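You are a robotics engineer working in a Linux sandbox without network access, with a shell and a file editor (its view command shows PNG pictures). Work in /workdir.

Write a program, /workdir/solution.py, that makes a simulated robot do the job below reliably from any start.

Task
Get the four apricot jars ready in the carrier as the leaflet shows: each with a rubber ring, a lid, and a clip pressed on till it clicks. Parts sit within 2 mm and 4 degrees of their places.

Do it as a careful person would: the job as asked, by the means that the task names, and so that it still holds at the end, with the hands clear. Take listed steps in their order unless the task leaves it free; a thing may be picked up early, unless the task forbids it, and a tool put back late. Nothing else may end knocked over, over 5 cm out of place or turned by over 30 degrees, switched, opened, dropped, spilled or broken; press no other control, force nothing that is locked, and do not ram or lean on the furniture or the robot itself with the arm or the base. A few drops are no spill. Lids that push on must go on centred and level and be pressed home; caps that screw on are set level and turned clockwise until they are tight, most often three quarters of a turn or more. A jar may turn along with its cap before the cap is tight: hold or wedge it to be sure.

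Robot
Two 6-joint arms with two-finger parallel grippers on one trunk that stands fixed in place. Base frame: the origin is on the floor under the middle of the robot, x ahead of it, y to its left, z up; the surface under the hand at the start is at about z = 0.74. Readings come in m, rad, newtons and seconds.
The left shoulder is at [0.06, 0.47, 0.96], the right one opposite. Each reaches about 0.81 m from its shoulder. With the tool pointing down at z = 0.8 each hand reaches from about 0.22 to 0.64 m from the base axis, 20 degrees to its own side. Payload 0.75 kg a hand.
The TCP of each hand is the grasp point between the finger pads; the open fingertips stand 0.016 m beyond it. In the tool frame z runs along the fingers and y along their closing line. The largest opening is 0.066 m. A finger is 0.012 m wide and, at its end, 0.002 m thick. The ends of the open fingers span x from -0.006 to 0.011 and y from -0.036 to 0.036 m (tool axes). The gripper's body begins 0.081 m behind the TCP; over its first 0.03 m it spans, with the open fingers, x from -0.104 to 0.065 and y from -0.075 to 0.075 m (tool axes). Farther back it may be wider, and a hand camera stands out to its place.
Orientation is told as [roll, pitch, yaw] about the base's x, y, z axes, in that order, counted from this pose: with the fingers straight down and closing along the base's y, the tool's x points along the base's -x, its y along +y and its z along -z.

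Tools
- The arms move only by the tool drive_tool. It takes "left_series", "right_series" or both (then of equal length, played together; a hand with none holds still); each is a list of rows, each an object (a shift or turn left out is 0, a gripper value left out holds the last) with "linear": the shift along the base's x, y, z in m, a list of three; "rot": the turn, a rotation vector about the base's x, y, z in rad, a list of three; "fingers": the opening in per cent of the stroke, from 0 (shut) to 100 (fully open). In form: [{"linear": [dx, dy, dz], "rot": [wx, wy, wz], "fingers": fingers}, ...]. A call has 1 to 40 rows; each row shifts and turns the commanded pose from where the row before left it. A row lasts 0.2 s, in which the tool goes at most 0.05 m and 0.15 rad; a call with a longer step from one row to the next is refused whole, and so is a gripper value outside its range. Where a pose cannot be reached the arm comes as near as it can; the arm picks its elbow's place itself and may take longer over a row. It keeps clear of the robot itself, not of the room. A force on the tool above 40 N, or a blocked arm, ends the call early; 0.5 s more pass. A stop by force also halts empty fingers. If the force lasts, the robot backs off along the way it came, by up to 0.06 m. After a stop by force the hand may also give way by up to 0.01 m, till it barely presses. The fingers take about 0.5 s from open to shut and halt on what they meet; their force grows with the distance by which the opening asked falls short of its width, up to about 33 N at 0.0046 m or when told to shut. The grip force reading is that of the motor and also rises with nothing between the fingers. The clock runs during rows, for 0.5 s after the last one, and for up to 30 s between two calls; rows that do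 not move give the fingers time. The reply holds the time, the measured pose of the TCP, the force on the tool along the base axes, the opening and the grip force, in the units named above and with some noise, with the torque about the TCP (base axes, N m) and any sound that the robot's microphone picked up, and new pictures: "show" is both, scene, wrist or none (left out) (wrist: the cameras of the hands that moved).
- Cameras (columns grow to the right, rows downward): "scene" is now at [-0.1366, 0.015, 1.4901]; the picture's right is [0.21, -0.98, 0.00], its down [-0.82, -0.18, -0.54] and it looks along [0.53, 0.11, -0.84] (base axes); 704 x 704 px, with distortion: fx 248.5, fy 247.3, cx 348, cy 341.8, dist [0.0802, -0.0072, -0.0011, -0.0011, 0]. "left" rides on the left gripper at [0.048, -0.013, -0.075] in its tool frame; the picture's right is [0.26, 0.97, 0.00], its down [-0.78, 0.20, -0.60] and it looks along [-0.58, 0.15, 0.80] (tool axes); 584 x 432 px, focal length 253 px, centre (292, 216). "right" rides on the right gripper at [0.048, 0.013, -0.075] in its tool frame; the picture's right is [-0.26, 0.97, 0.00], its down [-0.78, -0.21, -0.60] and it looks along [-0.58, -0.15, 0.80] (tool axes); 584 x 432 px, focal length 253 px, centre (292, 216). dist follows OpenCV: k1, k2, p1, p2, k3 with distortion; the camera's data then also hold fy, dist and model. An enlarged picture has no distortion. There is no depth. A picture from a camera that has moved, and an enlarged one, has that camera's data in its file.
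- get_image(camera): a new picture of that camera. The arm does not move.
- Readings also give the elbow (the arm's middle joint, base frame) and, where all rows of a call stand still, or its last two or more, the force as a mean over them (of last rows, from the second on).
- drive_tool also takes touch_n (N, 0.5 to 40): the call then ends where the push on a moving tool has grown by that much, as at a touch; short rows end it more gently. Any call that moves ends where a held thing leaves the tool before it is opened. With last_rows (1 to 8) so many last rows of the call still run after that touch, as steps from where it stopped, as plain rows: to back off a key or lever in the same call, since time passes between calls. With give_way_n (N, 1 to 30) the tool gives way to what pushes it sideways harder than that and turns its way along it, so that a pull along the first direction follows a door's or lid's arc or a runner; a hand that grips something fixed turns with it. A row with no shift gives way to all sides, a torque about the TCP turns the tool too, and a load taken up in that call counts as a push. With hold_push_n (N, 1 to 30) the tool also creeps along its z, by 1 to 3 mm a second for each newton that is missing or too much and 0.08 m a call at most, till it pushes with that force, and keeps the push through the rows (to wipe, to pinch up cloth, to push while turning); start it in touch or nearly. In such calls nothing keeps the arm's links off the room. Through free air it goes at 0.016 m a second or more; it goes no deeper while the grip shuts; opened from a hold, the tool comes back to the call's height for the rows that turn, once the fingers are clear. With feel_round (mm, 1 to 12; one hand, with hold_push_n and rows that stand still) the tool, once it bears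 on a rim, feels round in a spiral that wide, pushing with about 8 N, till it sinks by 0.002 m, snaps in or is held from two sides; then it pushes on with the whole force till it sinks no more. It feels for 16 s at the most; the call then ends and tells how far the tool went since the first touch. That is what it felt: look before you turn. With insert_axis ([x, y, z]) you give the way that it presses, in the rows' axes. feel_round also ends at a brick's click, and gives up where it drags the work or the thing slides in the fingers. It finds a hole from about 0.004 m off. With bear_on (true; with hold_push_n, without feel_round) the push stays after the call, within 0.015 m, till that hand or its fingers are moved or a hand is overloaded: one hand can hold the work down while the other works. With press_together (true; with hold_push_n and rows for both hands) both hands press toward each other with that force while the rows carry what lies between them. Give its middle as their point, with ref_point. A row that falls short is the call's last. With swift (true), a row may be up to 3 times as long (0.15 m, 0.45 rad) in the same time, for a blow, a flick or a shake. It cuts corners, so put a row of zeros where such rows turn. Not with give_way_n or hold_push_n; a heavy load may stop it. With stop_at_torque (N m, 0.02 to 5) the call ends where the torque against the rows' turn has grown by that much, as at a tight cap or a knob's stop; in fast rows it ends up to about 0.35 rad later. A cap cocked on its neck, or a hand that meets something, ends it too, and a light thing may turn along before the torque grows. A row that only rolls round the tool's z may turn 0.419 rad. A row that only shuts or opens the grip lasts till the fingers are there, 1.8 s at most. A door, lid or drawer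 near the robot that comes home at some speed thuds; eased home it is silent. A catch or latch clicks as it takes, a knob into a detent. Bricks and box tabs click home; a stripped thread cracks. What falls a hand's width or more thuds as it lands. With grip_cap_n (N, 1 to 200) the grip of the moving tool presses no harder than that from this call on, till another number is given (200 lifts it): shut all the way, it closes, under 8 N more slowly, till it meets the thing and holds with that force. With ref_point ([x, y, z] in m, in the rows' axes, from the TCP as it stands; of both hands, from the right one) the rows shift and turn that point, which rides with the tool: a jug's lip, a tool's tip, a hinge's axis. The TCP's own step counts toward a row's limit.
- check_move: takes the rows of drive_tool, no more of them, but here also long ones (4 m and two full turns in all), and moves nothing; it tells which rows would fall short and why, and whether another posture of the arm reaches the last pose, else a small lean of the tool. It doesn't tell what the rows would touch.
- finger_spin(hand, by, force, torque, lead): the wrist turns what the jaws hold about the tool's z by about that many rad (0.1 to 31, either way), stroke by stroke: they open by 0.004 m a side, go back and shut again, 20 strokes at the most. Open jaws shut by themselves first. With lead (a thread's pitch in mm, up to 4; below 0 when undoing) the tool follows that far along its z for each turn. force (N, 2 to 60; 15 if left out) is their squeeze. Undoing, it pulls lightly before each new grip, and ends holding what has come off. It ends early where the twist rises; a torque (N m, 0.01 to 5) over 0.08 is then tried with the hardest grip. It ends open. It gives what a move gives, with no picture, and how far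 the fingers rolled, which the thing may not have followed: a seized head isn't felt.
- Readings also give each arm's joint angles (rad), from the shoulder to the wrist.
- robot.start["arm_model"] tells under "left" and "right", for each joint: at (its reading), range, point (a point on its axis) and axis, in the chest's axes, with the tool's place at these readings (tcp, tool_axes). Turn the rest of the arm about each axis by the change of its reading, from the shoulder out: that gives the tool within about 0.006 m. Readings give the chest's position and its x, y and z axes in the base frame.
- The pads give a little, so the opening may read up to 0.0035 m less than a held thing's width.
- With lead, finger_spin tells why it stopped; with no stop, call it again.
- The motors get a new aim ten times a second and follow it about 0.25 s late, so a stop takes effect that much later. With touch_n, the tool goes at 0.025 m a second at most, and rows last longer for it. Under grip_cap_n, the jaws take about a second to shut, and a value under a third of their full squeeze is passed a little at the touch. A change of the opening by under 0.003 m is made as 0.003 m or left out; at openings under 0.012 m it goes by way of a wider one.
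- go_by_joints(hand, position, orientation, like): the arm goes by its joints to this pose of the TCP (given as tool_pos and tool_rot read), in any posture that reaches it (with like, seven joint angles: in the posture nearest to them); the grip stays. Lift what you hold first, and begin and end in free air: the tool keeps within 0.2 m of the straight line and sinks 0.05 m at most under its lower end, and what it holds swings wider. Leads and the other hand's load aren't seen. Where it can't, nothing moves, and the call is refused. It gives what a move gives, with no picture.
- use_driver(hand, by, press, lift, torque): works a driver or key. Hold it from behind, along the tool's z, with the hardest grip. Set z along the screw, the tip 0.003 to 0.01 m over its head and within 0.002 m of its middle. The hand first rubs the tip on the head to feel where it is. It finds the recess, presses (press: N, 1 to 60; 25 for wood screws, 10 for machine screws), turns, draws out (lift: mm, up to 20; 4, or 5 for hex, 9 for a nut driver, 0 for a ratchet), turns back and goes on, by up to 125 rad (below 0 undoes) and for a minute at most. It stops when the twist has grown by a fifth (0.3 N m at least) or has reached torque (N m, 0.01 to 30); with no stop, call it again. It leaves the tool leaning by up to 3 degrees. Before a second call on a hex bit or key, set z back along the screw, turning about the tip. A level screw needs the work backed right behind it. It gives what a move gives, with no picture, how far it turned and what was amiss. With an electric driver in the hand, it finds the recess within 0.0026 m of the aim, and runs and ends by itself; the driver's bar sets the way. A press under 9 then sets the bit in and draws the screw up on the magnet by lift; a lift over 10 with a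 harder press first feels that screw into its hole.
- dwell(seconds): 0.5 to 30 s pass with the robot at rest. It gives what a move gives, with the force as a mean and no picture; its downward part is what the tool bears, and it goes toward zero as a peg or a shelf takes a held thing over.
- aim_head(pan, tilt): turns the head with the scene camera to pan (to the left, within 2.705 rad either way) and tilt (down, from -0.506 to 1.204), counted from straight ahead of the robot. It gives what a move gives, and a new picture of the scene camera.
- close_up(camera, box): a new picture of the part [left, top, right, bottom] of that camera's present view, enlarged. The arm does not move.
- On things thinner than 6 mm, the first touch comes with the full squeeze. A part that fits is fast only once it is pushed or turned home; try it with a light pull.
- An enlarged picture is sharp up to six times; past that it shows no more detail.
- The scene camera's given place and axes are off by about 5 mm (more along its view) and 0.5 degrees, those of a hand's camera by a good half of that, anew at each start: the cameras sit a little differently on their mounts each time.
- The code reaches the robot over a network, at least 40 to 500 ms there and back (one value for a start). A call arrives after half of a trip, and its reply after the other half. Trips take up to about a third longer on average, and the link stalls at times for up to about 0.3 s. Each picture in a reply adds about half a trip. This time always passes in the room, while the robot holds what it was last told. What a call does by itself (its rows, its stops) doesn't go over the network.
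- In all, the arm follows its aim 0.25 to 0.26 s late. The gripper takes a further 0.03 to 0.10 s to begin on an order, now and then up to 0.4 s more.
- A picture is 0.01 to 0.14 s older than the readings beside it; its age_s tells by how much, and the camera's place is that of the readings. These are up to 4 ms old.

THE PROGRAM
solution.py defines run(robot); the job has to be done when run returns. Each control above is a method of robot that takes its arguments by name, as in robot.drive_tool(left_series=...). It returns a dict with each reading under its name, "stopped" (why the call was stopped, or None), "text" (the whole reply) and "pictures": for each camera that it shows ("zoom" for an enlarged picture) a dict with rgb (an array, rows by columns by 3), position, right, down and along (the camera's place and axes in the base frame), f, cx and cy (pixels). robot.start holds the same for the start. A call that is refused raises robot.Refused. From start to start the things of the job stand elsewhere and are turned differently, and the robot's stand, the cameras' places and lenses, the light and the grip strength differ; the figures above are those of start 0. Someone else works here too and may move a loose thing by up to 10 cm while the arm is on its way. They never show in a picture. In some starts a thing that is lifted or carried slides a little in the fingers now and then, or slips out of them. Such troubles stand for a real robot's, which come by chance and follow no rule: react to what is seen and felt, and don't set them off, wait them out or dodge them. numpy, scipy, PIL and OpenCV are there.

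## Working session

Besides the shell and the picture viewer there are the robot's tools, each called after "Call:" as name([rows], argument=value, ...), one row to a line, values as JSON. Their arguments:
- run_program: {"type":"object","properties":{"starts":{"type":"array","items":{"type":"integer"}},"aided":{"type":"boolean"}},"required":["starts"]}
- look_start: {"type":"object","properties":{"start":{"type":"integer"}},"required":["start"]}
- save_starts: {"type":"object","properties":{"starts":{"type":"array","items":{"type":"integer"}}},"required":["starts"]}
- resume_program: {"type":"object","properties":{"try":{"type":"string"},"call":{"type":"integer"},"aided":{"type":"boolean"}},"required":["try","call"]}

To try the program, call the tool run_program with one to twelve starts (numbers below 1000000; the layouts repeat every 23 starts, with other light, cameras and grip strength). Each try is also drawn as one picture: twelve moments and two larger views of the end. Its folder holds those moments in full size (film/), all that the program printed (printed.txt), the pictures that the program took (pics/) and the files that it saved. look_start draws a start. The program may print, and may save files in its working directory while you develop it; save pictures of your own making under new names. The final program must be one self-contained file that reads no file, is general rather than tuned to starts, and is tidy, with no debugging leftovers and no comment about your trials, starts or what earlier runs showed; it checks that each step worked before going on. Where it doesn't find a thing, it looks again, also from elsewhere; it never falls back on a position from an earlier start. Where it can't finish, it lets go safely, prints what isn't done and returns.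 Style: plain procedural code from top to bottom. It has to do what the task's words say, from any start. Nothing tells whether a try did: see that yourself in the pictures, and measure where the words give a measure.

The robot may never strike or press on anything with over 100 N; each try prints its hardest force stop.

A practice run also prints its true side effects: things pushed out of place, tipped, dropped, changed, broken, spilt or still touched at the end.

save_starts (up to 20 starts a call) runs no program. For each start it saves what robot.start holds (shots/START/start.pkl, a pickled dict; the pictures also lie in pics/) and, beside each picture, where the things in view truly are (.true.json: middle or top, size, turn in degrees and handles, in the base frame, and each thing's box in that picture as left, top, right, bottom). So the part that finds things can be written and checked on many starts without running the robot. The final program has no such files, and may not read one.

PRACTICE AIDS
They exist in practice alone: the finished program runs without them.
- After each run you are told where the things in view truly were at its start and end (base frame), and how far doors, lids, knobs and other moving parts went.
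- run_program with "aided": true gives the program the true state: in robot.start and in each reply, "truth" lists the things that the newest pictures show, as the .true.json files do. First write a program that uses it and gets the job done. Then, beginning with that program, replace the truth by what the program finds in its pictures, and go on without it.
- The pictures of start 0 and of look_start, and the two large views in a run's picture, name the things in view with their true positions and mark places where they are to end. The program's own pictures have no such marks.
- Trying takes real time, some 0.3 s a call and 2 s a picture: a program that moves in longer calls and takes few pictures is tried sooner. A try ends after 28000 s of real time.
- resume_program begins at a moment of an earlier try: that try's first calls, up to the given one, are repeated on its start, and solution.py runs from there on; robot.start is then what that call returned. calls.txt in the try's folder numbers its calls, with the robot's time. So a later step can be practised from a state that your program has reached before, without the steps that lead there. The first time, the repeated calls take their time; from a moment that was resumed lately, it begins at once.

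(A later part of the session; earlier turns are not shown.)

```bash
cd /workdir; cat src/a_head.py src/b_arm.py src/c_motion.py
```

```text
"""Gets four apricot jars ready in their carrier: jars, then rings, lids and clips.

The board under the carrier is found in the scene camera, and both arms are calibrated against it
with their own cameras. Each part is then found, measured from close by, carried (by way of the
table where one grip cannot do it), set in its place and checked there.

Lengths are in metres and angles in radians. A pose is a 4 x 4 matrix, and most helpers take stacks
of poses. The dict `s` carries the robot and all that is known about the scene.
"""
from collections import Counter

import cv2
import numpy as np
from scipy.spatial.transform import Rotation

X, Y, Z = np.eye(3)
DEG = np.pi / 180
HANDS = ("left", "right")
cv2.setNumThreads(1)


# ---------------------------------------------------------------- geometry

def unit(v):
    return v / np.linalg.norm(v, axis=-1, keepdims=True)


def shift(x=0.0, y=0.0, z=0.0):
    x, y, z = np.broadcast_arrays(x, y, z)
    pose = np.tile(np.eye(4), x.shape + (1, 1))
    pose[..., :3, 3] = np.stack([x, y, z], -1)
    return pose


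def spin(axis, angle):
    """The turn about coordinate axis 0, 1 or 2."""
    i, j = (axis + 1) % 3, (axis + 2) % 3
    pose = np.tile(np.eye(4), np.shape(angle) + (1, 1))
    pose[..., i, i] = pose[..., j, j] = np.cos(angle)
    pose[..., j, i] = np.sin(angle)
    pose[..., i, j] = -np.sin(angle)
    return pose


def pose_of(six):
    """The pose for a shift and a rotation vector."""
    pose = shift(*six[:3])
    pose[:3, :3] = Rotation.from_rotvec(six[3:]).as_matrix()
    return pose


def nudged(pose, six):
    """The pose shifted, and turned about its own origin, along the outer axes."""
    out = pose.copy()
    out[:3, 3] += six[:3]
    out[:3, :3] = Rotation.from_rotvec(six[3:]).as_matrix() @ pose[:3, :3]
    return out


def gap(start, end):
    """The nudge that takes one pose to another."""
    return np.r_[end[:3, 3] - start[:3, 3], Rotation.from_matrix(end[:3, :3] @ start[:3, :3].T).as_rotvec()]


def apart(pose, other, lever=0.03):
    """How far two poses are from each other, counting a turn by what it does to a lever."""
    return np.linalg.norm(gap(pose, other) * np.repeat([1, lever], 3))


def inv(pose):
    return np.linalg.inv(pose)


def carry(pose, points):
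    return points @ np.swapaxes(pose[..., :3, :3], -1, -2) + pose[..., None, :3, 3]


def grid(*axes):
    """Every combination of the values, as one flat array for each axis."""
    return [a.ravel() for a in np.meshgrid(*axes, indexing="ij")]


def jacobian(function, x, step=1e-5):
    value = function(x)
    return value, np.stack([(function(x + step * e) - value) / step for e in np.eye(len(x))], -1)


# ---------------------------------------------------------------- the arms

SHOULDER = {"left": np.array([0.06, 0.47, 0.96]), "right": np.array([0.06, -0.47, 0.96])}
JOINT_SIGNS = {"left": np.array([-1, 1, 1, -1, 1, -1]), "right": np.ones(6)}
UPPER_ARM, ELBOW_OFFSET, FOREARM, HAND_LENGTH, LONGEST_SPAN = 0.3, 0.05955, 0.3, 0.1997, 0.6025
JOINT_LOW = np.array([-2.0, -1.5, 0.5, -2.8, 0.28, -2.95])
JOINT_HIGH = np.array([2.0, 1.2, 2.75, 2.8, 1.95, 2.95])
DOWN = spin(1, np.pi)
STROKE = 0.066
SHOULDER_LIMIT = 11.4

# An arm's errors: joint offsets, the camera's mount and the arm's foot, with their likely sizes.
ERROR_SIZES = np.r_[[0.02] * 3, [0.04] * 3, [0.003] * 3, [0.005] * 3, [0.01] * 3, [0.012] * 3]

# How far the hand may be from where it is thought to be.
UNCALIBRATED, CALIBRATED = 0.03, 0.005


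def links(hand, q):
    """Poses of the forearm (at the elbow) and of the tool for joint angles q."""
    q = np.moveaxis(q, -1, 0)
    upper = shift(*SHOULDER[hand]) @ spin(2, q[0]) @ spin(1, q[1])
    fore = upper @ shift(ELBOW_OFFSET, 0, UPPER_ARM) @ spin(1, q[2] - np.pi / 2)
    wrist = fore @ shift(FOREARM) @ spin(0, q[3]) @ spin(1, q[4]) @ spin(0, q[5])
    return fore, wrist @ shift(HAND_LENGTH) @ spin(1, np.pi / 2)


def solve_joints(hand, tool):
    """Joint angles, elbow up and wrist bent forward, that put the tool at a pose, or as near as they can."""
    wrist = tool[..., :3, 3] - HAND_LENGTH * tool[..., :3, 2] - SHOULDER[hand]
    upper, span = np.hypot(ELBOW_OFFSET, UPPER_ARM), np.linalg.norm(wrist, axis=-1)
    waist, rise = np.arctan2(wrist[..., 1], wrist[..., 0]), np.arcsin(wrist[..., 2] / span)
    span = np.minimum(span, LONGEST_SPAN)
    rise = rise + np.arccos(np.clip((upper ** 2 + span ** 2 - FOREARM ** 2) / (2 * upper * span), -1, 1))
    bend = np.arccos(np.clip((span ** 2 - upper ** 2 - FOREARM ** 2) / (2 * upper * FOREARM), -1, 1))
    shoulder = np.arctan2(UPPER_ARM, ELBOW_OFFSET) - rise
    m = spin(1, rise - bend) @ spin(2, -waist) @ tool @ spin(1, -np.pi / 2)
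    return np.stack([waist, shoulder, bend - rise - shoulder + np.pi / 2, np.arctan2(m[..., 1, 0], -m[..., 2, 0]),
                     np.arccos(np.clip(m[..., 0, 0], -1, 1)), np.arctan2(m[..., 0, 1], m[..., 0, 2])], -1)


def joint_room(q):
    """How far the nearest joint is from the end of its useful range; negative outside."""
    return np.minimum(q - JOINT_LOW, JOINT_HIGH - q).min(-1)


def shoulder_torque(hand, q, weight):
    """What the shoulder bears with a weight in the hand. Past its limit it holds the arm, but cannot raise it."""
    fore, tool = links(hand, q)
    places = np.array([fore[..., :3, 3], tool[..., :3, 3] - HAND_LENGTH * tool[..., :3, 2], tool[..., :3, 3]])
    moment = np.tensordot([8.0, 9.04, 3.43 + weight], places - SHOULDER[hand], 1)
    return moment[..., 0] * np.cos(q[..., 0]) + moment[..., 1] * np.sin(q[..., 0])


def foot(hand, errors):
    return shift(*SHOULDER[hand]) @ pose_of(errors[12:]) @ shift(*-SHOULDER[hand])


def tool_at(arm, q, errors=None):
    """Where the tool truly is when the motors read q."""
    errors = arm["errors"] if errors is None else errors
    return foot(arm["hand"], errors) @ links(arm["hand"], q + errors[:6])[1]


def joints_for(arm, tool):
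    """What the motors must read for the tool to be truly at a pose."""
    return solve_joints(arm["hand"], inv(foot(arm["hand"], arm["errors"])) @ tool) - arm["errors"][:6]


def mount(arm, errors=None):
    """The camera's true pose in the tool's frame."""
    return nudged(arm["mount"], (arm["errors"] if errors is None else errors)[6:12])


def leaning(point, azimuth, tilt, roll=0.0):
    """Tool poses at a point, with the fingers leaning from straight down toward an azimuth."""
    return shift(*point) @ spin(2, azimuth) @ spin(1, -tilt) @ DOWN @ spin(2, roll)


def bearing(hand, point):
    return np.arctan2(point[1] - SHOULDER[hand][1], point[0] - SHOULDER[hand][0])


def new_arm(start, hand):
    model = start["arm_model"][hand]
    tool = shift(*(np.array(model["tcp"]) + [0, 0, SHOULDER[hand][2]]))
    tool[:3, :3] = Rotation.from_matrix(np.transpose(model["tool_axes"])).as_matrix()
    return {"hand": hand, "mount": inv(tool) @ stated_pose(start["pictures"][hand]), "errors": np.zeros(18),
            "lens": new_view(start["pictures"][hand], np.eye(4)), "doubt": UNCALIBRATED,
            "load": None, "trim": np.zeros(6), "push": 0.0, "push_at": np.zeros(3)}


# ---------------------------------------------------------------- motion
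#
# The joints give under the arm's weight and stick by friction, so every move aims off for both. What
# is still missed goes into the arm's trim.

SAG = np.array([0, 0.039, 0.027, 0.09, 0.06, 0])
STICK = np.array([0.0024, 0, 0.0055, 0.002, 0.003, 0.002])
STICK_BY_LOAD = np.array([0, 0.03, 0, 0, 0, 0])
STIFFNESS = np.array([75, 270, 210, 45, 110, 10])
LEAST_STEP = np.array([0.0005, 0.0005, 0.001, 0.002, 0.002, 0.004])


class Mishap(Exception):
    """A step did not go as planned."""


def command(s, name, **arguments):
    """Calls the robot and takes its readings over."""
    try:
        reply = getattr(s["robot"], name)(**arguments)
    except s["robot"].Refused as refusal:
        raise Mishap("%s was refused: %s" % (name, refusal))
    take_readings(s, reply)
    s["heard"] += reply.get("heard") or ""
    return reply


def take_readings(s, reply):
    """The joint readings are coarse, so they are sharpened with the reading of the tool's place."""
    for hand in HANDS:
        if hand + "_tool_pos" in reply:
            q = np.delete(reply[hand + "_joint angles"], 2) * JOINT_SIGNS[hand]
            place, slope = jacobian(lambda x: links(hand, x)[1][:3, 3], q)
            miss = np.array(reply[hand + "_tool_pos"]) - place
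            s[hand].update(q=q + slope.T @ np.linalg.solve(slope @ slope.T + 0.03 * np.eye(3), miss),
                           opening=reply[hand + "_opening"], force=np.array(reply[hand + "_wrist_force"]))


def tool_now(arm):
    return tool_at(arm, arm["q"])


def resting_aim(arm, q):
    """The aim at which the joints rest at q with no help from friction, and how far friction holds them."""
    tools = links(arm["hand"], q + np.vstack([np.zeros(6), 1e-5 * np.eye(6)]))[1]
    heights = carry(tools, np.array([[-0.04, 0, -0.11], arm["push_at"]]))[..., 2]
    own, outer = (heights[0] - heights[1:]).T / 1e-5
    return q - SAG * own + arm["push"] * outer / STIFFNESS + arm["trim"], STICK + STICK_BY_LOAD * np.abs(own)


def rows_along(hand, aims, pace):
    """Rows that take the commanded pose through joint aims, on straight lines in joint space."""
    rows = []
    for start, end in zip(aims, aims[1:]):
        count = max(1, int(np.ceil(np.abs(end - start).max() / (0.16 * pace))))
        while True:
            poses = links(hand, np.linspace(start, end, count + 1))[1]
            steps = np.array([gap(a, b) for a, b in zip(poses, poses[1:])])
            over = max(np.linalg.norm(steps[:, :3], axis=1).max() / (0.045 * pace),
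                       np.linalg.norm(steps[:, 3:], axis=1).max() / (0.145 * min(1, 1.5 * pace)))
            if over <= 1:
                break
            count = int(np.ceil(count * over))
        rows += [{"linear": step[:3].tolist(), "rot": step[3:].tolist()} for step in steps]
    return rows


def regain_aim(s, arm):
    """Makes the commanded pose known, by giving the arm's own place as a goal."""
    aim = resting_aim(arm, arm["q"])[0]
    tool = links(arm["hand"], aim)[1]
    command(s, "go_by_joints", hand=arm["hand"], position=tool[:3, 3].tolist(),
            orientation=Rotation.from_matrix((tool @ DOWN)[:3, :3]).as_euler("xyz").tolist(),
            like=np.insert(aim * JOINT_SIGNS[arm["hand"]], 2, 0).tolist())
    arm["aim"] = aim


def drive(s, arm, aims, pace=1.0, fingers=None):
    """Sends joint aims as rows. A stop or a shortfall is a mishap."""
    rows = rows_along(arm["hand"], [arm["aim"], *aims], pace)
    if fingers is not None:
        rows[0]["fingers"] = per_cent(fingers)
    for first in range(0, len(rows), 40):
        reply = command(s, "drive_tool", **{arm["hand"] + "_series": rows[first:first + 40]})
        if reply["stopped"] or "out of reach" in reply["text"]:
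            arm.update(aim=arm["q"], push=min(arm["push"], 0))
            regain_aim(s, arm)
            raise Mishap(reply["stopped"] or "the %s arm fell short" % arm["hand"])
    arm["aim"] = aims[-1]


def aims_for(arm, path):
    """The aims that lead through joint readings. Friction is taken up first, so that all joints start together."""
    aims, before, sense = [], arm["q"], np.zeros(6)
    for q in path:
        earlier, sense = sense, np.clip((q - before) / LEAST_STEP, -1, 1)
        for point in [before] * int(sense.any() and np.abs(sense - earlier).max() > 0.9) + [q]:
            rest, stick = resting_aim(arm, point)
            aims.append(rest + stick * sense)
        before = q
    return aims


def move(s, arm, path, pace=1.0, fingers=None):
    """Moves through joint readings. The aim is eased back at the end, so that the arm does not creep."""
    aims = aims_for(arm, path)
    drive(s, arm, aims + [aims[-1], resting_aim(arm, path[-1])[0]], pace, fingers)
    arm["trim"] = np.clip(arm["trim"] + 0.35 * np.clip(path[-1] - arm["q"], -0.01, 0.01), -0.025, 0.025)


def glide(s, arm, tool):
    """Moves the tool slowly to a pose, on a straight line."""
    start = tool_now(arm)
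    way = gap(start, tool)
    count = int(max(np.linalg.norm(way[:3]) / 0.014, np.linalg.norm(way[3:]) / 0.1)) + 1
    move(s, arm, joints_for(arm, np.array([nudged(start, way * k / count) for k in range(1, count + 1)])), 0.4)


def land(s, arm, tool, point, across, upright):
    """Brings the hand down to a pose; True once a point of the tool's frame is near enough to its place.

    Every move ends a little differently, so the hand hops up and comes down again until it has hit the place.
    """
    glide(s, arm, tool)
    over, goal = joints_for(arm, shift(0, 0, [0.004, 0]) @ tool)
    for leeway in np.linspace(1, 2.5, 13):
        miss = carry(tool_now(arm), point)[0] - carry(tool, point)[0]
        if np.hypot(*miss[:2]) < leeway * across and abs(miss[2]) < leeway * upright:
            note("landed", round((leeway - 1) * 8), mm(miss), quiet=leeway < 1.6)
            return True
        if miss[2] > 0.007:
            break
        move(s, arm, [over, over, goal], 0.4)
    note("NOT LANDED", mm(miss), last(arm))
    return False


def relax(s, arm):
    """Stops pressing on, or bearing, what the hand holds."""
    arm["push"] = 0.0
    drive(s, arm, [resting_aim(arm, arm["q"])[0]] * 2, 0.2)


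def per_cent(opening):
    return float(np.clip(100 * opening / STROKE, 0, 100))


def set_fingers(s, arm, opening):
    rows = [{"fingers": per_cent(opening)}, {"linear": [0, 0, 0]}]
    command(s, "drive_tool", **{arm["hand"] + "_series": rows})
```

```bash
cd /workdir; cat src/f_scene.py src/g_travel.py
```

```text
# ---------------------------------------------------------------- the relief: how high things stand over the table

RELIEF_CORNER, RELIEF_SIZE = np.array([0.1, -0.8]), np.array([600, 1070])
PLATFORM_EDGE = np.array([0.19, 0, 0.92])
MARGINS = (0.0015, 0.0045, 0.012, 0.027)
NEAR, WIDE = 2, 3


def cells_of(points):
    cells = ((points[..., :2] - RELIEF_CORNER) / CELL).astype(np.int32).clip(0, RELIEF_SIZE - 1)
    return cells[..., 0], cells[..., 1]


def heaped(heights, bodies):
    for points in bodies:
        np.maximum.at(heights, cells_of(points), points[:, 2].astype(np.float32))
    return heights


def body_of(thing):
    return carry(thing["pose"], KINDS[thing["kind"]]["body"])


def centre_of(thing):
    return carry(thing["pose"], KINDS[thing["kind"]]["centre"])[0]


def relief_of(s, without=None, floor=0.0):
    """The heights of all but one thing, widened by each of the margins."""
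    heights = heaped(np.maximum(s["ground"], floor), [body_of(thing) for thing in s["things"] if thing is not without])
    discs = [cv2.getStructuringElement(cv2.MORPH_ELLIPSE, (2 * round(margin / CELL) + 1,) * 2) for margin in MARGINS]
    return np.stack([cv2.dilate(heights, disc) for disc in discs], -1)


def clearance(relief, poses, points):
    """How far a body stays above the relief at each pose, for each of the margins."""
    parts = np.array_split(poses, 1 + len(poses) * len(points) // 100000)
    return np.vstack([(world[..., 2:] - relief[cells_of(world)]).min(1) for world in (carry(part, points) for part in parts)])


def rested(s, thing, eye):
    """The thing's pose, slid along the line of sight until it rests on the ground."""
    way = unit(centre_of(thing) - eye)
    poses = shift(*np.outer(way, np.arange(-0.04, 0.0401, 0.001))) @ thing["pose"]
    free = clearance(s["ground"][..., None], poses, KINDS[thing["kind"]]["body"][::5])[:, 0] > -0.001
    return poses[np.flatnonzero(free)[-1]] if free.any() and not free[-1] else thing["pose"]


# ---------------------------------------------------------------- finding the board and what stands around it

TABLE_GUESS = 0.74
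SURVEYED = np.array([[x, y, z] for x, z in ((-0.29, 0), (0.30, 0.06)) for y in (-0.52, 0.60)])


def plan_view(view, height):
    """A view laid flat at a height: the logarithms of red, green and blue, and the place of each relief cell."""
    places = np.stack(grid(*[low + (np.arange(0, size, 2) + 1) * CELL for low, size in zip(RELIEF_CORNER, RELIEF_SIZE)],
                           [height]), -1).reshape(*RELIEF_SIZE // 2, 3)
    return *cv2.split(np.log(sample(view["image"], project(view, places)) + 5)), places


def turn_head(s, point):
    way = point - s["scene"]["pose"][:3, 3]
    picture = command(s, "aim_head", pan=float(np.arctan2(way[1], way[0])),
                      tilt=float(np.arctan2(-way[2], np.hypot(*way[:2]))))["pictures"]["scene"]
    s["scene"] = new_view(picture, stated_pose(picture))


def carrier_guess(s):
    """The middle of the dark green patch of the carrier's size that lies within the arms' reach."""
    red, green, blue, places = plan_view(s["scene"], TABLE_GUESS + 0.02)
    greenness = cv2.blur(np.clip(green - 0.75 * red - 0.25 * blue, 0, 0.4), (60, 60))
    greenness *= (np.abs(places[..., :2] - [0.52, 0]) < [0.28, 0.5]).all(-1)
    return places[np.unravel_index(greenness.argmax(), greenness.shape)] * [1, 1, 0] + (TABLE_GUESS - TABLE) * Z


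def search_level(view, shape, pose, steps, cell):
    """The best of a grid of level shifts and turns of a pose."""
    x, y, yaw = grid(*[np.arange(-count, count + 1) * step for step, count in steps])
    poses = shift(*(pose[:3, 3] + np.c_[x, y, 0 * x]).T) @ spin(2, yaw) @ shift(*-pose[:3, 3]) @ pose
    return poses[score_poses(view, outline_in(view, shape, pose, 200), poses, cell).argmax()]


def find_board(s):
    """Finds the board, and corrects the scene camera so that the board lies level in it."""
    for aim in ([0.55, 0, TABLE_GUESS], [0.55, 0.25, TABLE_GUESS], [0.55, -0.25, TABLE_GUESS]):
        turn_head(s, np.array(aim))
        board = shift(*carrier_guess(s))
        wide = scene_view(s, around(board[:3, 3], 0.44))
        board = search_level(wide, board_shape, board, [(0.007, 7), (0.007, 7), (2 * DEG, 8)], 4)
        board = search_level(wide, board_shape, board, [(0.002, 5), (0.002, 5), (0.5 * DEG, 5)], 2)
        spread = [0.01] * 3 + [0.02] * 3
        board = fit_pose([wide], board_shape, board, spread, (5, 4, 3, 2))[0]
        board, _, share, _ = fit_pose([stitched_view(s, carry(board, SURVEYED))], board_shape, board, spread, (4, 3, 2, 1.5, 1.5))
        if share > 0.4:
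            s["board"] = s["carrier"] = shift(*board[:3, 3]) @ spin(2, np.arctan2(board[1, 0], board[0, 0]))
            s["scene"]["pose"] = wide["pose"] = s["board"] @ inv(board) @ s["scene"]["pose"]
            s["leaflet"], s["cloth"] = find_leaflet(s, wide), find_cloth(s)
            s["last seen"] = s["board"][:3, 3]
            return lay_ground(s)
    raise Mishap("the carrier is not found")


def find_leaflet(s, view):
    """The leaflet that leans behind the board."""
    pose = s["board"] @ shift(MAT_FAR + 0.04, 0, TABLE) @ spin(1, LEAFLET_LEAN)
    pose = search_level(view, leaflet_shape, pose, [(0.006, 6), (0.006, 25), (2 * DEG, 3)], 3)
    return fit_pose([view], leaflet_shape, pose, [0.01, 0.01, 0.0005, 0.002, 0.02, 0.05], (4, 3, 2, 1.5))[0]


def find_cloth(s):
    """Points on a heap over each large red patch on the table."""
    table = s["board"][2, 3] + TABLE
    red, green, blue, places = plan_view(s["scene"], table)
    patch = ((red - green) - (green - blue) > 0.35).astype(np.uint8)
    patch = cv2.morphologyEx(cv2.morphologyEx(patch, cv2.MORPH_OPEN, np.ones((7, 7))), cv2.MORPH_CLOSE, np.ones((5, 5)))
    places[..., 2] += np.minimum(0.008 + 2.5 * CELL * cv2.distanceTransform(patch, cv2.DIST_L2, 3), 0.08)
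    return places[patch > 0]


def lay_ground(s):
    table = np.full(RELIEF_SIZE, s["board"][2, 3] + TABLE, np.float32)
    table[:cells_of(PLATFORM_EDGE)[0]] = PLATFORM_EDGE[2]
    s["ground"] = heaped(table, [carry(s["board"], board_body()), carry(s["carrier"], carrier_body()),
                                 carry(s["leaflet"], leaflet_body()), s["cloth"]])


# ---------------------------------------------------------------- finding the parts

def sweep(view, kind, height, region, cell):
    """Slides a kind of part, in all the ways it may lie, over a region of a view; gives the likely poses."""
    model, found = KINDS[kind], []
    mixes, side = mixes_of(model["shape"](Z)), max(8, round(0.09 * view["f"] / cell))
    pad = side + round(0.07 * pixels_per_metre(view, region.mean(0)) / cell)
    maps = np.where(view["hidden"][cell // 2::cell, cell // 2::cell], UNSEEN_SCORE, edge_maps(view, mixes, cell))
    busy = maps.max(0) > 1.5 * UNSEEN_SCORE
    maps = np.pad(maps, ((0, 0), (pad, pad), (pad, pad)), constant_values=UNSEEN_SCORE)
    windows = np.lib.stride_tricks.sliding_window_view(maps, (side, side), (1, 2))
    corners = np.clip(project(view, region), 0, view["size"]) / cell
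    tiles = zip(*grid(*[range(int(low), int(high), side) for low, high in zip(corners.min(0), corners.max(0))]))
    tiles = [np.array([x, y]) for x, y in tiles
             if busy[max(0, y - side // 4):y + side * 5 // 4, max(0, x - side // 4):x + side * 5 // 4].sum() > 0.7 * side]
    for lies in model["lies"]:
        lies = lies @ shift(*-model["centre"])
        lift = height - carry(lies[0], model["body"])[:, 2].min()
        for tile in tiles:
            scores = []
            for pose in shift(*point_at(view, (tile + side // 2 + 0.5) * cell, lift)) @ lies:
                layer, *places = map_places(view, outline_in(view, model["shape"], pose, 60), pose, mixes, cell)
                row, column = [np.clip(at + pad - side // 2, 0, size - 1) for at, size in zip(places, windows.shape[1:])]
                scores.append(windows[layer, row, column].sum(0, np.float32) / (255 * len(layer)))
            best, which = np.max(scores, 0), np.argmax(scores, 0)
            found += [(best[row, column], shift(*point_at(view, (tile + [column, row] + 0.5) * cell, lift)) @ lies[which[row, column]])
                      for row, column in np.argwhere((best >= cv2.dilate(best, np.ones((7, 7)))) & (best > 0.36))]
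    return [pose for _, pose in sorted(found, key=lambda item: -item[0])]


def merit(view, kind, pose):
    """How clearly a view shows a part at a pose (0 to 1)."""
    view = cropped(view, carry(pose, KINDS[kind]["centre"])[0], KINDS[kind]["size"])
    outline = outline_in(view, KINDS[kind]["shape"], pose)
    _, _, offsets, shown = match_edges(view, outline, pose, 1.5)
    share = ((np.abs(offsets) < 0.9).sum() + UNSEEN_SCORE / 255 * (len(outline) - shown)) / len(outline)
    return (share + score_poses(view, outline, pose[None], 1)[0]) / 2


def refined(view, kind, pose, slack=1.0, turn=0.08):
    """The pose nearby that suits the view best. A round part keeps its turn about its own axis."""
    model = KINDS[kind]
    pivot = carry(pose, model["centre"])[0]
    view = cropped(view, pivot, model["size"] + 0.01 * slack)
    cell = max(2, round(0.0015 * slack * pixels_per_metre(view, pivot)))
    spread = slack * np.array([0.002] * 3 + [turn] * 3)
    found = search_pose(view, model["shape"], pose, pivot, spread, sorted({cell, (cell + 1) // 2, 2, 1})[::-1])
    found = fit_pose([view], model["shape"], found, 2 * spread, (2, 1.5, 1.5))[0]
    back = inv(found) @ pose
    return found if kind == "clip" else found @ spin(2, np.arctan2(back[1, 0] - back[0, 1], back[0, 0] + back[1, 1]))


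def new_thing(kind, pose):
    return {"kind": kind, "pose": pose, "pocket": None, "clicked": False,
            "failed": np.zeros((len(HANDS), len(GRIPS[kind]), len(SPINS[kind])))}


def overlap(thing, other):
    return np.hypot(*(centre_of(thing) - centre_of(other))[:2]) < (0.02 if thing["kind"] == "clip" else 0.045)


def surveyed(s, point):
    place = carry(inv(s["board"]), point)[0, :2]
    return (place > SURVEYED[0, :2]).all() and (place < SURVEYED[-1, :2] - [0, 0.035]).all()


def of_kind(s, kind):
    return [thing for thing in s["things"] if thing["kind"] == kind]


def discover(s, view, kind, region, cell):
    """Adds the missing parts of a kind that a view shows, the clearest first."""
    shape, eye = KINDS[kind]["shape"], view["pose"][:3, 3]
    guesses = [{"kind": kind, "pose": pose} for pose in sweep(view, kind, s["board"][2, 3], region, cell)]
    guesses, tried = [guess for guess in guesses if surveyed(s, centre_of(guess))][:600], []
    while len(of_kind(s, kind)) < len(POCKETS):
        rest = hiding(view, [body_of(thing)[::9] for thing in of_kind(s, kind)])
        guesses.sort(key=lambda guess: -score_poses(rest, outline_in(view, shape, guess["pose"], 60), guess["pose"][None], cell)[0])
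        tried += [new_thing(kind, refined(view, kind, guess["pose"])) for guess in guesses[:16]]
        taken = of_kind(s, kind) + [mirage for mirage in s["mirages"] if mirage["kind"] == kind]
        guesses, tried = guesses[16:], [thing for thing in tried if not any(overlap(thing, other) for other in taken)]
        merits = [merit(screened(s, view, thing), kind, thing["pose"]) for thing in tried]
        if max(merits, default=0) < KINDS[kind]["least merit"]:
            break
        thing = tried.pop(np.argmax(merits))
        thing["pose"] = rested(s, thing, eye)
        s["things"].append(thing)
        note("found", kind, where(s, thing), round(max(merits), 2), quiet=not s["tries"])


def screened(s, view, subject=None):
    """The view with the jars that stand before a subject (or before the board) marked as hidden."""
    eye, axis = view["pose"][:3, 3], view["pose"][:3, 2]
    reach = np.inf if subject is None else np.linalg.norm(centre_of(subject) - eye)
    return hiding(view, [body_of(jar)[::9] for jar in of_kind(s, "jar") if jar is not subject
                         and np.linalg.norm(centre_of(jar) - eye) < reach and (centre_of(jar) - eye) @ axis > 0.06
                         and not (subject and np.hypot(*(centre_of(jar) - centre_of(subject))[:2]) < 0.02)])


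def followed(view, shape, pose, turn):
    """The pose of a flat thing that may have been pushed aside; the old one if the view does not show it."""
    found, _, share, _ = fit_pose([view], shape, pose, [0.01, 0.01, 1e-5, 1e-5, 1e-5, turn], (3, 2, 1.5))
    if share > 0.42:
        return found
    found = search_level(view, shape, pose, [(0.004, 27), (0.004, 27), (2 * DEG, 6)], 4)
    found, _, share, hits = fit_pose([view], shape, found, [0.01, 0.01, 1e-5, 1e-5, 1e-5, 0.03], (8, 6, 4, 3, 2, 1.5))
    note("SEARCHED", shape.__name__, share, hits, mm(gap(pose, found)))
    return found if share > 0.55 and hits > 30 else pose


def follow_board(s, view):
    """Takes it into account if the board, or the carrier on it, has been pushed aside."""
    board = followed(view, board_shape, s["board"], 0.03)
    board = board if apart(s["board"], board, 0.1) > 0.0008 else s["board"]
    carrier = followed(view, carrier_shape, board @ inv(s["board"]) @ s["carrier"], 1e-5)
    note("board moved", mm(gap(s["board"], board)), "carrier", mm(gap(s["carrier"], carrier)), quiet=apart(s["carrier"], carrier) < 0.0005)
    for thing in s["things"]:
        step = board @ inv(s["board"]) if thing["pocket"] is None else carrier @ inv(s["carrier"])
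        thing["pose"] = step @ thing["pose"]
    s["board"], s["carrier"] = board, carrier
    lay_ground(s)


def stack_on(s, pocket):
    """The parts that sit in a pocket, from the jar up."""
    return [thing for kind in KINDS for thing in of_kind(s, kind) if thing["pocket"] == pocket]


def seated(s, kind, pocket):
    return next((thing for thing in stack_on(s, pocket) if thing["kind"] == kind), None)


def seat_pose(s, kind, pocket):
    """Where a part is to sit: a jar in the middle of its pocket, any other part in the middle of what bears it."""
    pose = s["carrier"] @ shift(*POCKETS[pocket] + KINDS[kind]["seat"] * Z) @ spin(2, np.pi / 2)
    if kind != "jar":
        pose[:2, 3] = np.mean([seated(s, base, pocket)["pose"][:2, 3] for base in KINDS[kind]["bases"]], 0)
    return pose


def shift_stack(s, pocket, step):
    for thing in stack_on(s, pocket):
        thing["pose"] = shift(*step[:2]) @ thing["pose"]


def fit_seated(view, kind, pose):
    """Fits a part that sits level at a known height; gives what fit_pose gives."""
    shape = potted_jar_shape if kind == "jar" else KINDS[kind]["shape"]
    spread = np.array([0.0015, 0.0015, 5e-5, 1e-4, 1e-4, 0.04 if kind == "clip" else 1e-4])
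    cell = max(2, round(0.001 * pixels_per_metre(view, pose[:3, 3])))
    found = search_pose(view, shape, pose, pose[:3, 3], spread, (cell, (cell + 1) // 2, 1))
    return fit_pose([view], shape, found, 2 * spread, (2, 1.5, 1.5), pose)


def review_stack(s, view, pocket):
    """Measures the top part in a pocket. The jar shows under a ring, and a clip that has clicked is centred on it."""
    jar, top = stack_on(s, pocket)[0], stack_on(s, pocket)[-1]
    view = cropped(screened(s, view, jar), centre_of(jar), 0.08)
    pose = fit_seated(view, top["kind"], seat_pose(s, top["kind"], pocket))[0]
    top["merit"], before = merit(view, top["kind"], pose), top["pose"]
    if top["merit"] > top["least merit"]:
        if top["kind"] == "ring":
            jar["pose"] = fit_seated(view, "jar", seat_pose(s, "jar", pocket))[0]
        if top["clicked"]:
            shift_stack(s, pocket, pose[:3, 3] - jar["pose"][:3, 3])
        top["pose"] = pose
    note("SEAT", top["kind"], pocket, "%.2f" % top["merit"], seat_note(s, top, pocket), quiet=top["merit"] > top["least merit"] and not fresh(top, before))


def free_spots(s, view):
    """Places on the table before the board where the view shows nothing, those between the arms first."""
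    edges = edge_maps(view, [ANY], 2).max(0)
    spots = [np.array([s["board"][0, 3] - x, y, s["board"][2, 3] + TABLE]) for x in (0.18, 0.215) for y in np.arange(-0.28, 0.29, 0.07)]
    patch = np.multiply.outer(np.arange(0, 0.051, 0.002), spokes(100)).reshape(-1, 3)
    return sorted([spot for spot in spots if (sample(edges, project(view, spot + patch)[None] / 2) > 100).mean() < 0.005],
                  key=lambda spot: abs(spot[1]))


def survey(s):
    """Brings the list of things up to date with the scene camera."""
    view = stitched_view(s, carry(s["board"], SURVEYED))
    stacks = [body_of(thing)[::9] for thing in s["things"] if thing["pocket"] is not None]
    follow_board(s, hiding(screened(s, view), stacks))
    for pocket in {thing["pocket"] for thing in s["things"]} - {None}:
        review_stack(s, view, pocket)
    s["spots"] = free_spots(s, view)
    carrier = [0.066 * spokes(16) + pocket for pocket in POCKETS] + [0.037 * spokes(16) + pocket + POCKET_DEPTH * Z for pocket in POCKETS]
    view = hiding(view, [carry(s["leaflet"], LEAFLET_CORNERS), carry(s["carrier"], np.vstack(carrier))], 0.004)
    view = hiding(view, [s["cloth"] * [1, 1, 0] + (s["board"][2, 3] + TABLE) * Z] * (len(s["cloth"]) > 0), 0.008)
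    view = hiding(view, stacks)
    for kind, model in KINDS.items():
        for thing in of_kind(s, kind):
            pose = fit_pose([view], model["shape"], thing["pose"], [0.002] * 3 + [0.05] * 3, (4, 3, 2, 1.5))[0]
            open_view = screened(s, view, thing)
            covered = sample(open_view["hidden"], project(view, body_of(thing)[None, ::9]), cv2.INTER_NEAREST).mean()
            if thing["pocket"] is None and covered < 0.5 and merit(open_view, kind, pose) < model["least merit"]:
                note("gone", kind, where(s, thing), merit(open_view, kind, pose))
                forget(s, thing)
        if len(of_kind(s, kind)) < len(POCKETS):
            discover(s, view, kind, carry(s["board"], SURVEYED), 2)
        view = hiding(view, [body_of(thing)[::9] for thing in of_kind(s, kind)])


def forget(s, thing):
    s["things"] = [other for other in s["things"] if other is not thing]


# ---------------------------------------------------------------- getting about

def swept_body(arm, opening=None):
    """Points on the hand and on what it holds, in the tool's frame."""
    body = hand_body(arm["opening"] if opening is None else opening)
    if arm["load"] is None:
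        return body
    held = KINDS[arm["load"]["kind"]]["body"]
    return np.vstack([body, carry(arm["hold"], held[::1 + len(held) // 250])])


def burden(arm):
    return KINDS[arm["load"]["kind"]]["weight"] if arm["load"] else 0.0


def raised(arm, q, height, pull):
    """The joints for a tool pose that lies higher, and nearer to the shoulder by a share of that."""
    tool = tool_at(arm, q)
    toward = unit((SHOULDER[arm["hand"]] - tool[:3, 3]) * [1, 1, 0])
    return np.clip(joints_for(arm, shift(*height * (Z + pull * toward)) @ tool), JOINT_LOW - 0.02, JOINT_HIGH + 0.02)


def travel(s, arm, goal, opening=None, floor=0.0):
    """Goes to a posture by the lowest way that leaves ample room, or else just enough: up, across and down."""
    relief, body = relief_of(s, arm["load"], floor), swept_body(arm, opening)

    def room(start, end):
        q = np.linspace(start, end, int(np.abs(end - start).max() / 0.025) + 2)
        torques = shoulder_torque(arm["hand"], q, burden(arm))
        overloaded = (torques[1:] > SHOULDER_LIMIT + 0.15).any() and end[1] < start[1]
        return clearance(relief, tool_at(arm, q), body) - arm["doubt"] - overloaded

    def rungs(q):
        found = [(0, q, room(q, q)[0])]
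        for height, pull in zip(*grid((0.03, 0.06, 0.09, 0.12, 0.16, 0.21), (0.4, 0))):
            up = raised(arm, q, height, pull)
            way = room(q, up)
            if way[:, NEAR].min() > min(way[0, NEAR] - 0.002, 0.008):
                found.append((height, up, way[-1]))
        return found

    ways = [(a + b, up, down, np.minimum(over_start, over_goal))
            for ups in [rungs(arm["q"])] for b, down, over_goal in rungs(goal) for a, up, over_start in ups]
    for margin, spare in ((WIDE, 0.025), (NEAR, 0.012)):
        for _, up, down, ends in sorted(ways, key=lambda way: way[0]):
            if ends[margin] > spare and room(up, down)[:, margin].min() > spare:
                corners = [q for q, end in ((up, arm["q"]), (down, goal)) if q is not end]
                return move(s, arm, [q for q in corners for _ in range(2)] + [goal], fingers=opening)
    raise Mishap("no clear way for the %s arm" % arm["hand"])


def way_out(tool):
    """The direction along the pads that is nearest to straight up."""
    return unit(Z - tool[2, 1] * tool[:3, 1])


def lifted(tool, height):
    return shift(*np.multiply.outer(way_out(tool), height)) @ tool


def clear_above(s, arm, tool, opening=None):
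    """The lowest pose over a tool pose from which the arm can travel."""
    tools = lifted(tool, np.arange(0, 0.2, 0.006))
    room = clearance(relief_of(s, arm["load"]), tools, swept_body(arm, opening))[:, NEAR]
    return tools[(room > 0.014 + arm["doubt"]).argmax()]


def approach(s, arm, tool, opening=None):
    travel(s, arm, joints_for(arm, clear_above(s, arm, tool, opening)), opening)
    glide(s, arm, tool)


def withdraw(s, arm):
    """Lifts the hand straight out from among the things."""
    for _ in range(4):
        tool = clear_above(s, arm, tool_now(arm))
        if apart(tool, tool_now(arm)) < 0.007:
            return
        glide(s, arm, tool)
    raise Mishap("the %s hand does not come free" % arm["hand"])


def haul(s, arm):
    """Drags a load that is too far out to be lifted toward the shoulder, with its near end raised like a sledge's."""
    tool = tool_now(arm)
    if shoulder_torque(arm["hand"], arm["q"], burden(arm)) > SHOULDER_LIMIT:
        inward = unit((SHOULDER[arm["hand"]] - tool[:3, 3]) * [1, 1, 0])
        tools = np.array([nudged(tool, np.r_[far * inward, min(7 * far, 0.2) * np.cross(inward, Z)])
                          for far in np.arange(0.01, 0.2, 0.01)])
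        rise = np.maximum.accumulate(0.003 - clearance(relief_of(s, arm["load"]), tools, swept_body(arm))[:, 0])
        q = joints_for(arm, shift(0, 0, rise) @ tools)
        end = (shoulder_torque(arm["hand"], q, burden(arm)) < SHOULDER_LIMIT - 0.3).argmax()
        if rise[end] > 0.045:
            raise Mishap("there is no room to draw the %s nearer" % arm["load"]["kind"])
        move(s, arm, q[:end + 1], 0.3)
        note("hauled", end + 1, mm(rise[:end + 1]), mm(gap(tool_at(arm, q[end]), tool_now(arm))), last(arm))


def park_joints(hand):
    side = np.sign(SHOULDER[hand][1])
    return solve_joints(hand, leaning([0.26, 0.53 * side, 1.08], 0.3 * side, 0.15))


def park(s, arm, floor=0.0):
    if np.abs(arm["q"] - park_joints(arm["hand"])).max() > 0.1:
        withdraw(s, arm)
        travel(s, arm, park_joints(arm["hand"]), floor=floor)


def posture_costs(q):
    """Infinite where a joint is out of range, and high where the arm is stretched or the wrist is awkward."""
    strains = [8 * (q[..., 1] - 1.08), 5 * (0.95 - q[..., 2]), np.abs(q[..., 3]) - 1.2, 2 * (0.6 - q[..., 4]),
               np.abs(q[..., 5]) - 2.4]
    return np.where(joint_room(q) > 0, (np.maximum(0, strains) ** 2).sum(0), np.inf)


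def looking_postures(s, arm, points, distances, spare):
    """Postures in the clear from which the hand's camera sees one of some points, above its fingers.

    Gives their joints, and the direction of sight for each.
    """
    which, swing, tilt, roll, distance = grid(range(len(points)), np.arange(-75, 76, 25) * DEG, np.arange(-15, 76, 15) * DEG,
                                              np.arange(0, 360, 30) * DEG, distances)
    targets = points[which]
    tools = leaning(targets.T, bearing(arm["hand"], targets.T) + swing, tilt, roll)
    gaze = (tools @ arm["mount"])[:, :3, :3] @ unit(np.array([0, -0.4, 1]))
    tools[:, :3, 3] -= gaze * distance[:, None] + tools[:, :3, :3] @ arm["mount"][:3, 3]
    q = joints_for(arm, tools)
    good = np.flatnonzero((joint_room(q) > 0.05) & (gaze[:, 2] < -0.55) & (np.abs(q[:, 3]) < 1.8))
    good = good[clearance(relief_of(s), tools[good], hand_body(STROKE))[:, NEAR] > spare + arm["doubt"]]
    return q[good], gaze[good]


# ---------------------------------------------------------------- calibrating the arms

def sight_board(s, view, board, reaches):
    """The board's pose in the frame of a hand's camera, with its weights; None if unclear."""
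    spread = np.array([0.01] * 3 + [0.1] * 3)
    board, information, share, hits = fit_pose([view], board_shape, board, spread, reaches, s["board"])
    if share < 0.35 or hits < 80:
        return None
    covariance = 3 * np.linalg.inv(information + np.diag(spread ** -2))
    weights = np.linalg.cholesky(np.linalg.inv(covariance + np.diag([0.0002 ** 2] * 3 + [0.0005 ** 2] * 3))).T
    return {"q": view["q"], "board": inv(view["pose"]) @ board, "weights": weights}


def fit_errors(s, arm, sightings):
    """Fits the arm's errors to its sightings of the board; gives each sighting's misfit."""
    q = np.array([sighting["q"] for sighting in sightings])

    def misfits(errors):
        cameras = tool_at(arm, q, errors) @ mount(arm, errors)
        return np.concatenate([sighting["weights"] @ gap(s["board"], camera @ sighting["board"])
                               for sighting, camera in zip(sightings, cameras)])

    for width in (30, 10, 4, 2, 2):
        miss, slope = jacobian(misfits, arm["errors"])
        sizes = np.sqrt((miss.reshape(-1, 6) ** 2).mean(1))
        weight = np.repeat(1 / (1 + (sizes / max(width, np.median(sizes))) ** 2) ** 2, 6)
        arm["errors"] = arm["errors"] - np.linalg.solve(
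            slope.T @ (weight[:, None] * slope) + np.diag(ERROR_SIZES ** -2),
            slope.T @ (weight * miss) + arm["errors"] / ERROR_SIZES ** 2)
    return sizes


def calibrate(s, arm, count):
    """Looks at the board from postures as unlike each other as may be, and fits the arm's errors to what is seen."""
    side = np.sign(SHOULDER[arm["hand"]][1])
    q, gaze = looking_postures(s, arm, carry(s["board"], np.array([[-0.03, side * y, 0] for y in (0, 0.1, 0.2)])), (0.22, 0.28), 0.02)
    q = q[gaze[:, 2] < -0.65]
    scaled, chosen = q * [3, 2, 2, 1.5, 1.5, 0.8], [np.abs(q - np.median(q, axis=0)).sum(1).argmin()]
    while len(chosen) < count:
        chosen.append(np.linalg.norm(scaled[:, None] - scaled[chosen], axis=2).min(1).argmax())
    views, sightings, arm["errors"] = [], [], np.zeros(len(ERROR_SIZES))
    for posture in sorted(q[chosen], key=lambda posture: posture[5]):
        travel(s, arm, posture)
        view = hand_view(s, arm)
        board = search_pose(view, board_shape, s["board"], view["pose"][:3, 3], np.array([0.002] * 3 + [0.055] * 3), (5, 3, 2), 2000, 200)
        sightings.append(sight_board(s, view, board, (5, 4, 3, 2, 1.5)))
        views.append(dict(view, maps={}))
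    for reaches in ((3, 2, 1.5), (1.5, 1.5), None):
        sightings = [sighting for sighting in sightings if sighting]
        if len(sightings) < 5:
            return
        sizes = fit_errors(s, arm, sightings)
        sightings = reaches and [sight_board(s, screened(s, dict(view, pose=tool_at(arm, view["q"]) @ mount(arm))), s["board"], reaches)
                                 for view in views]
    note("calibrated", arm["hand"], len(sizes), np.round(np.sort(sizes)[[len(sizes) // 2, -2, -1]], 1))
    if (sizes < 3).sum() >= 8:
        arm["doubt"] = CALIBRATED
```

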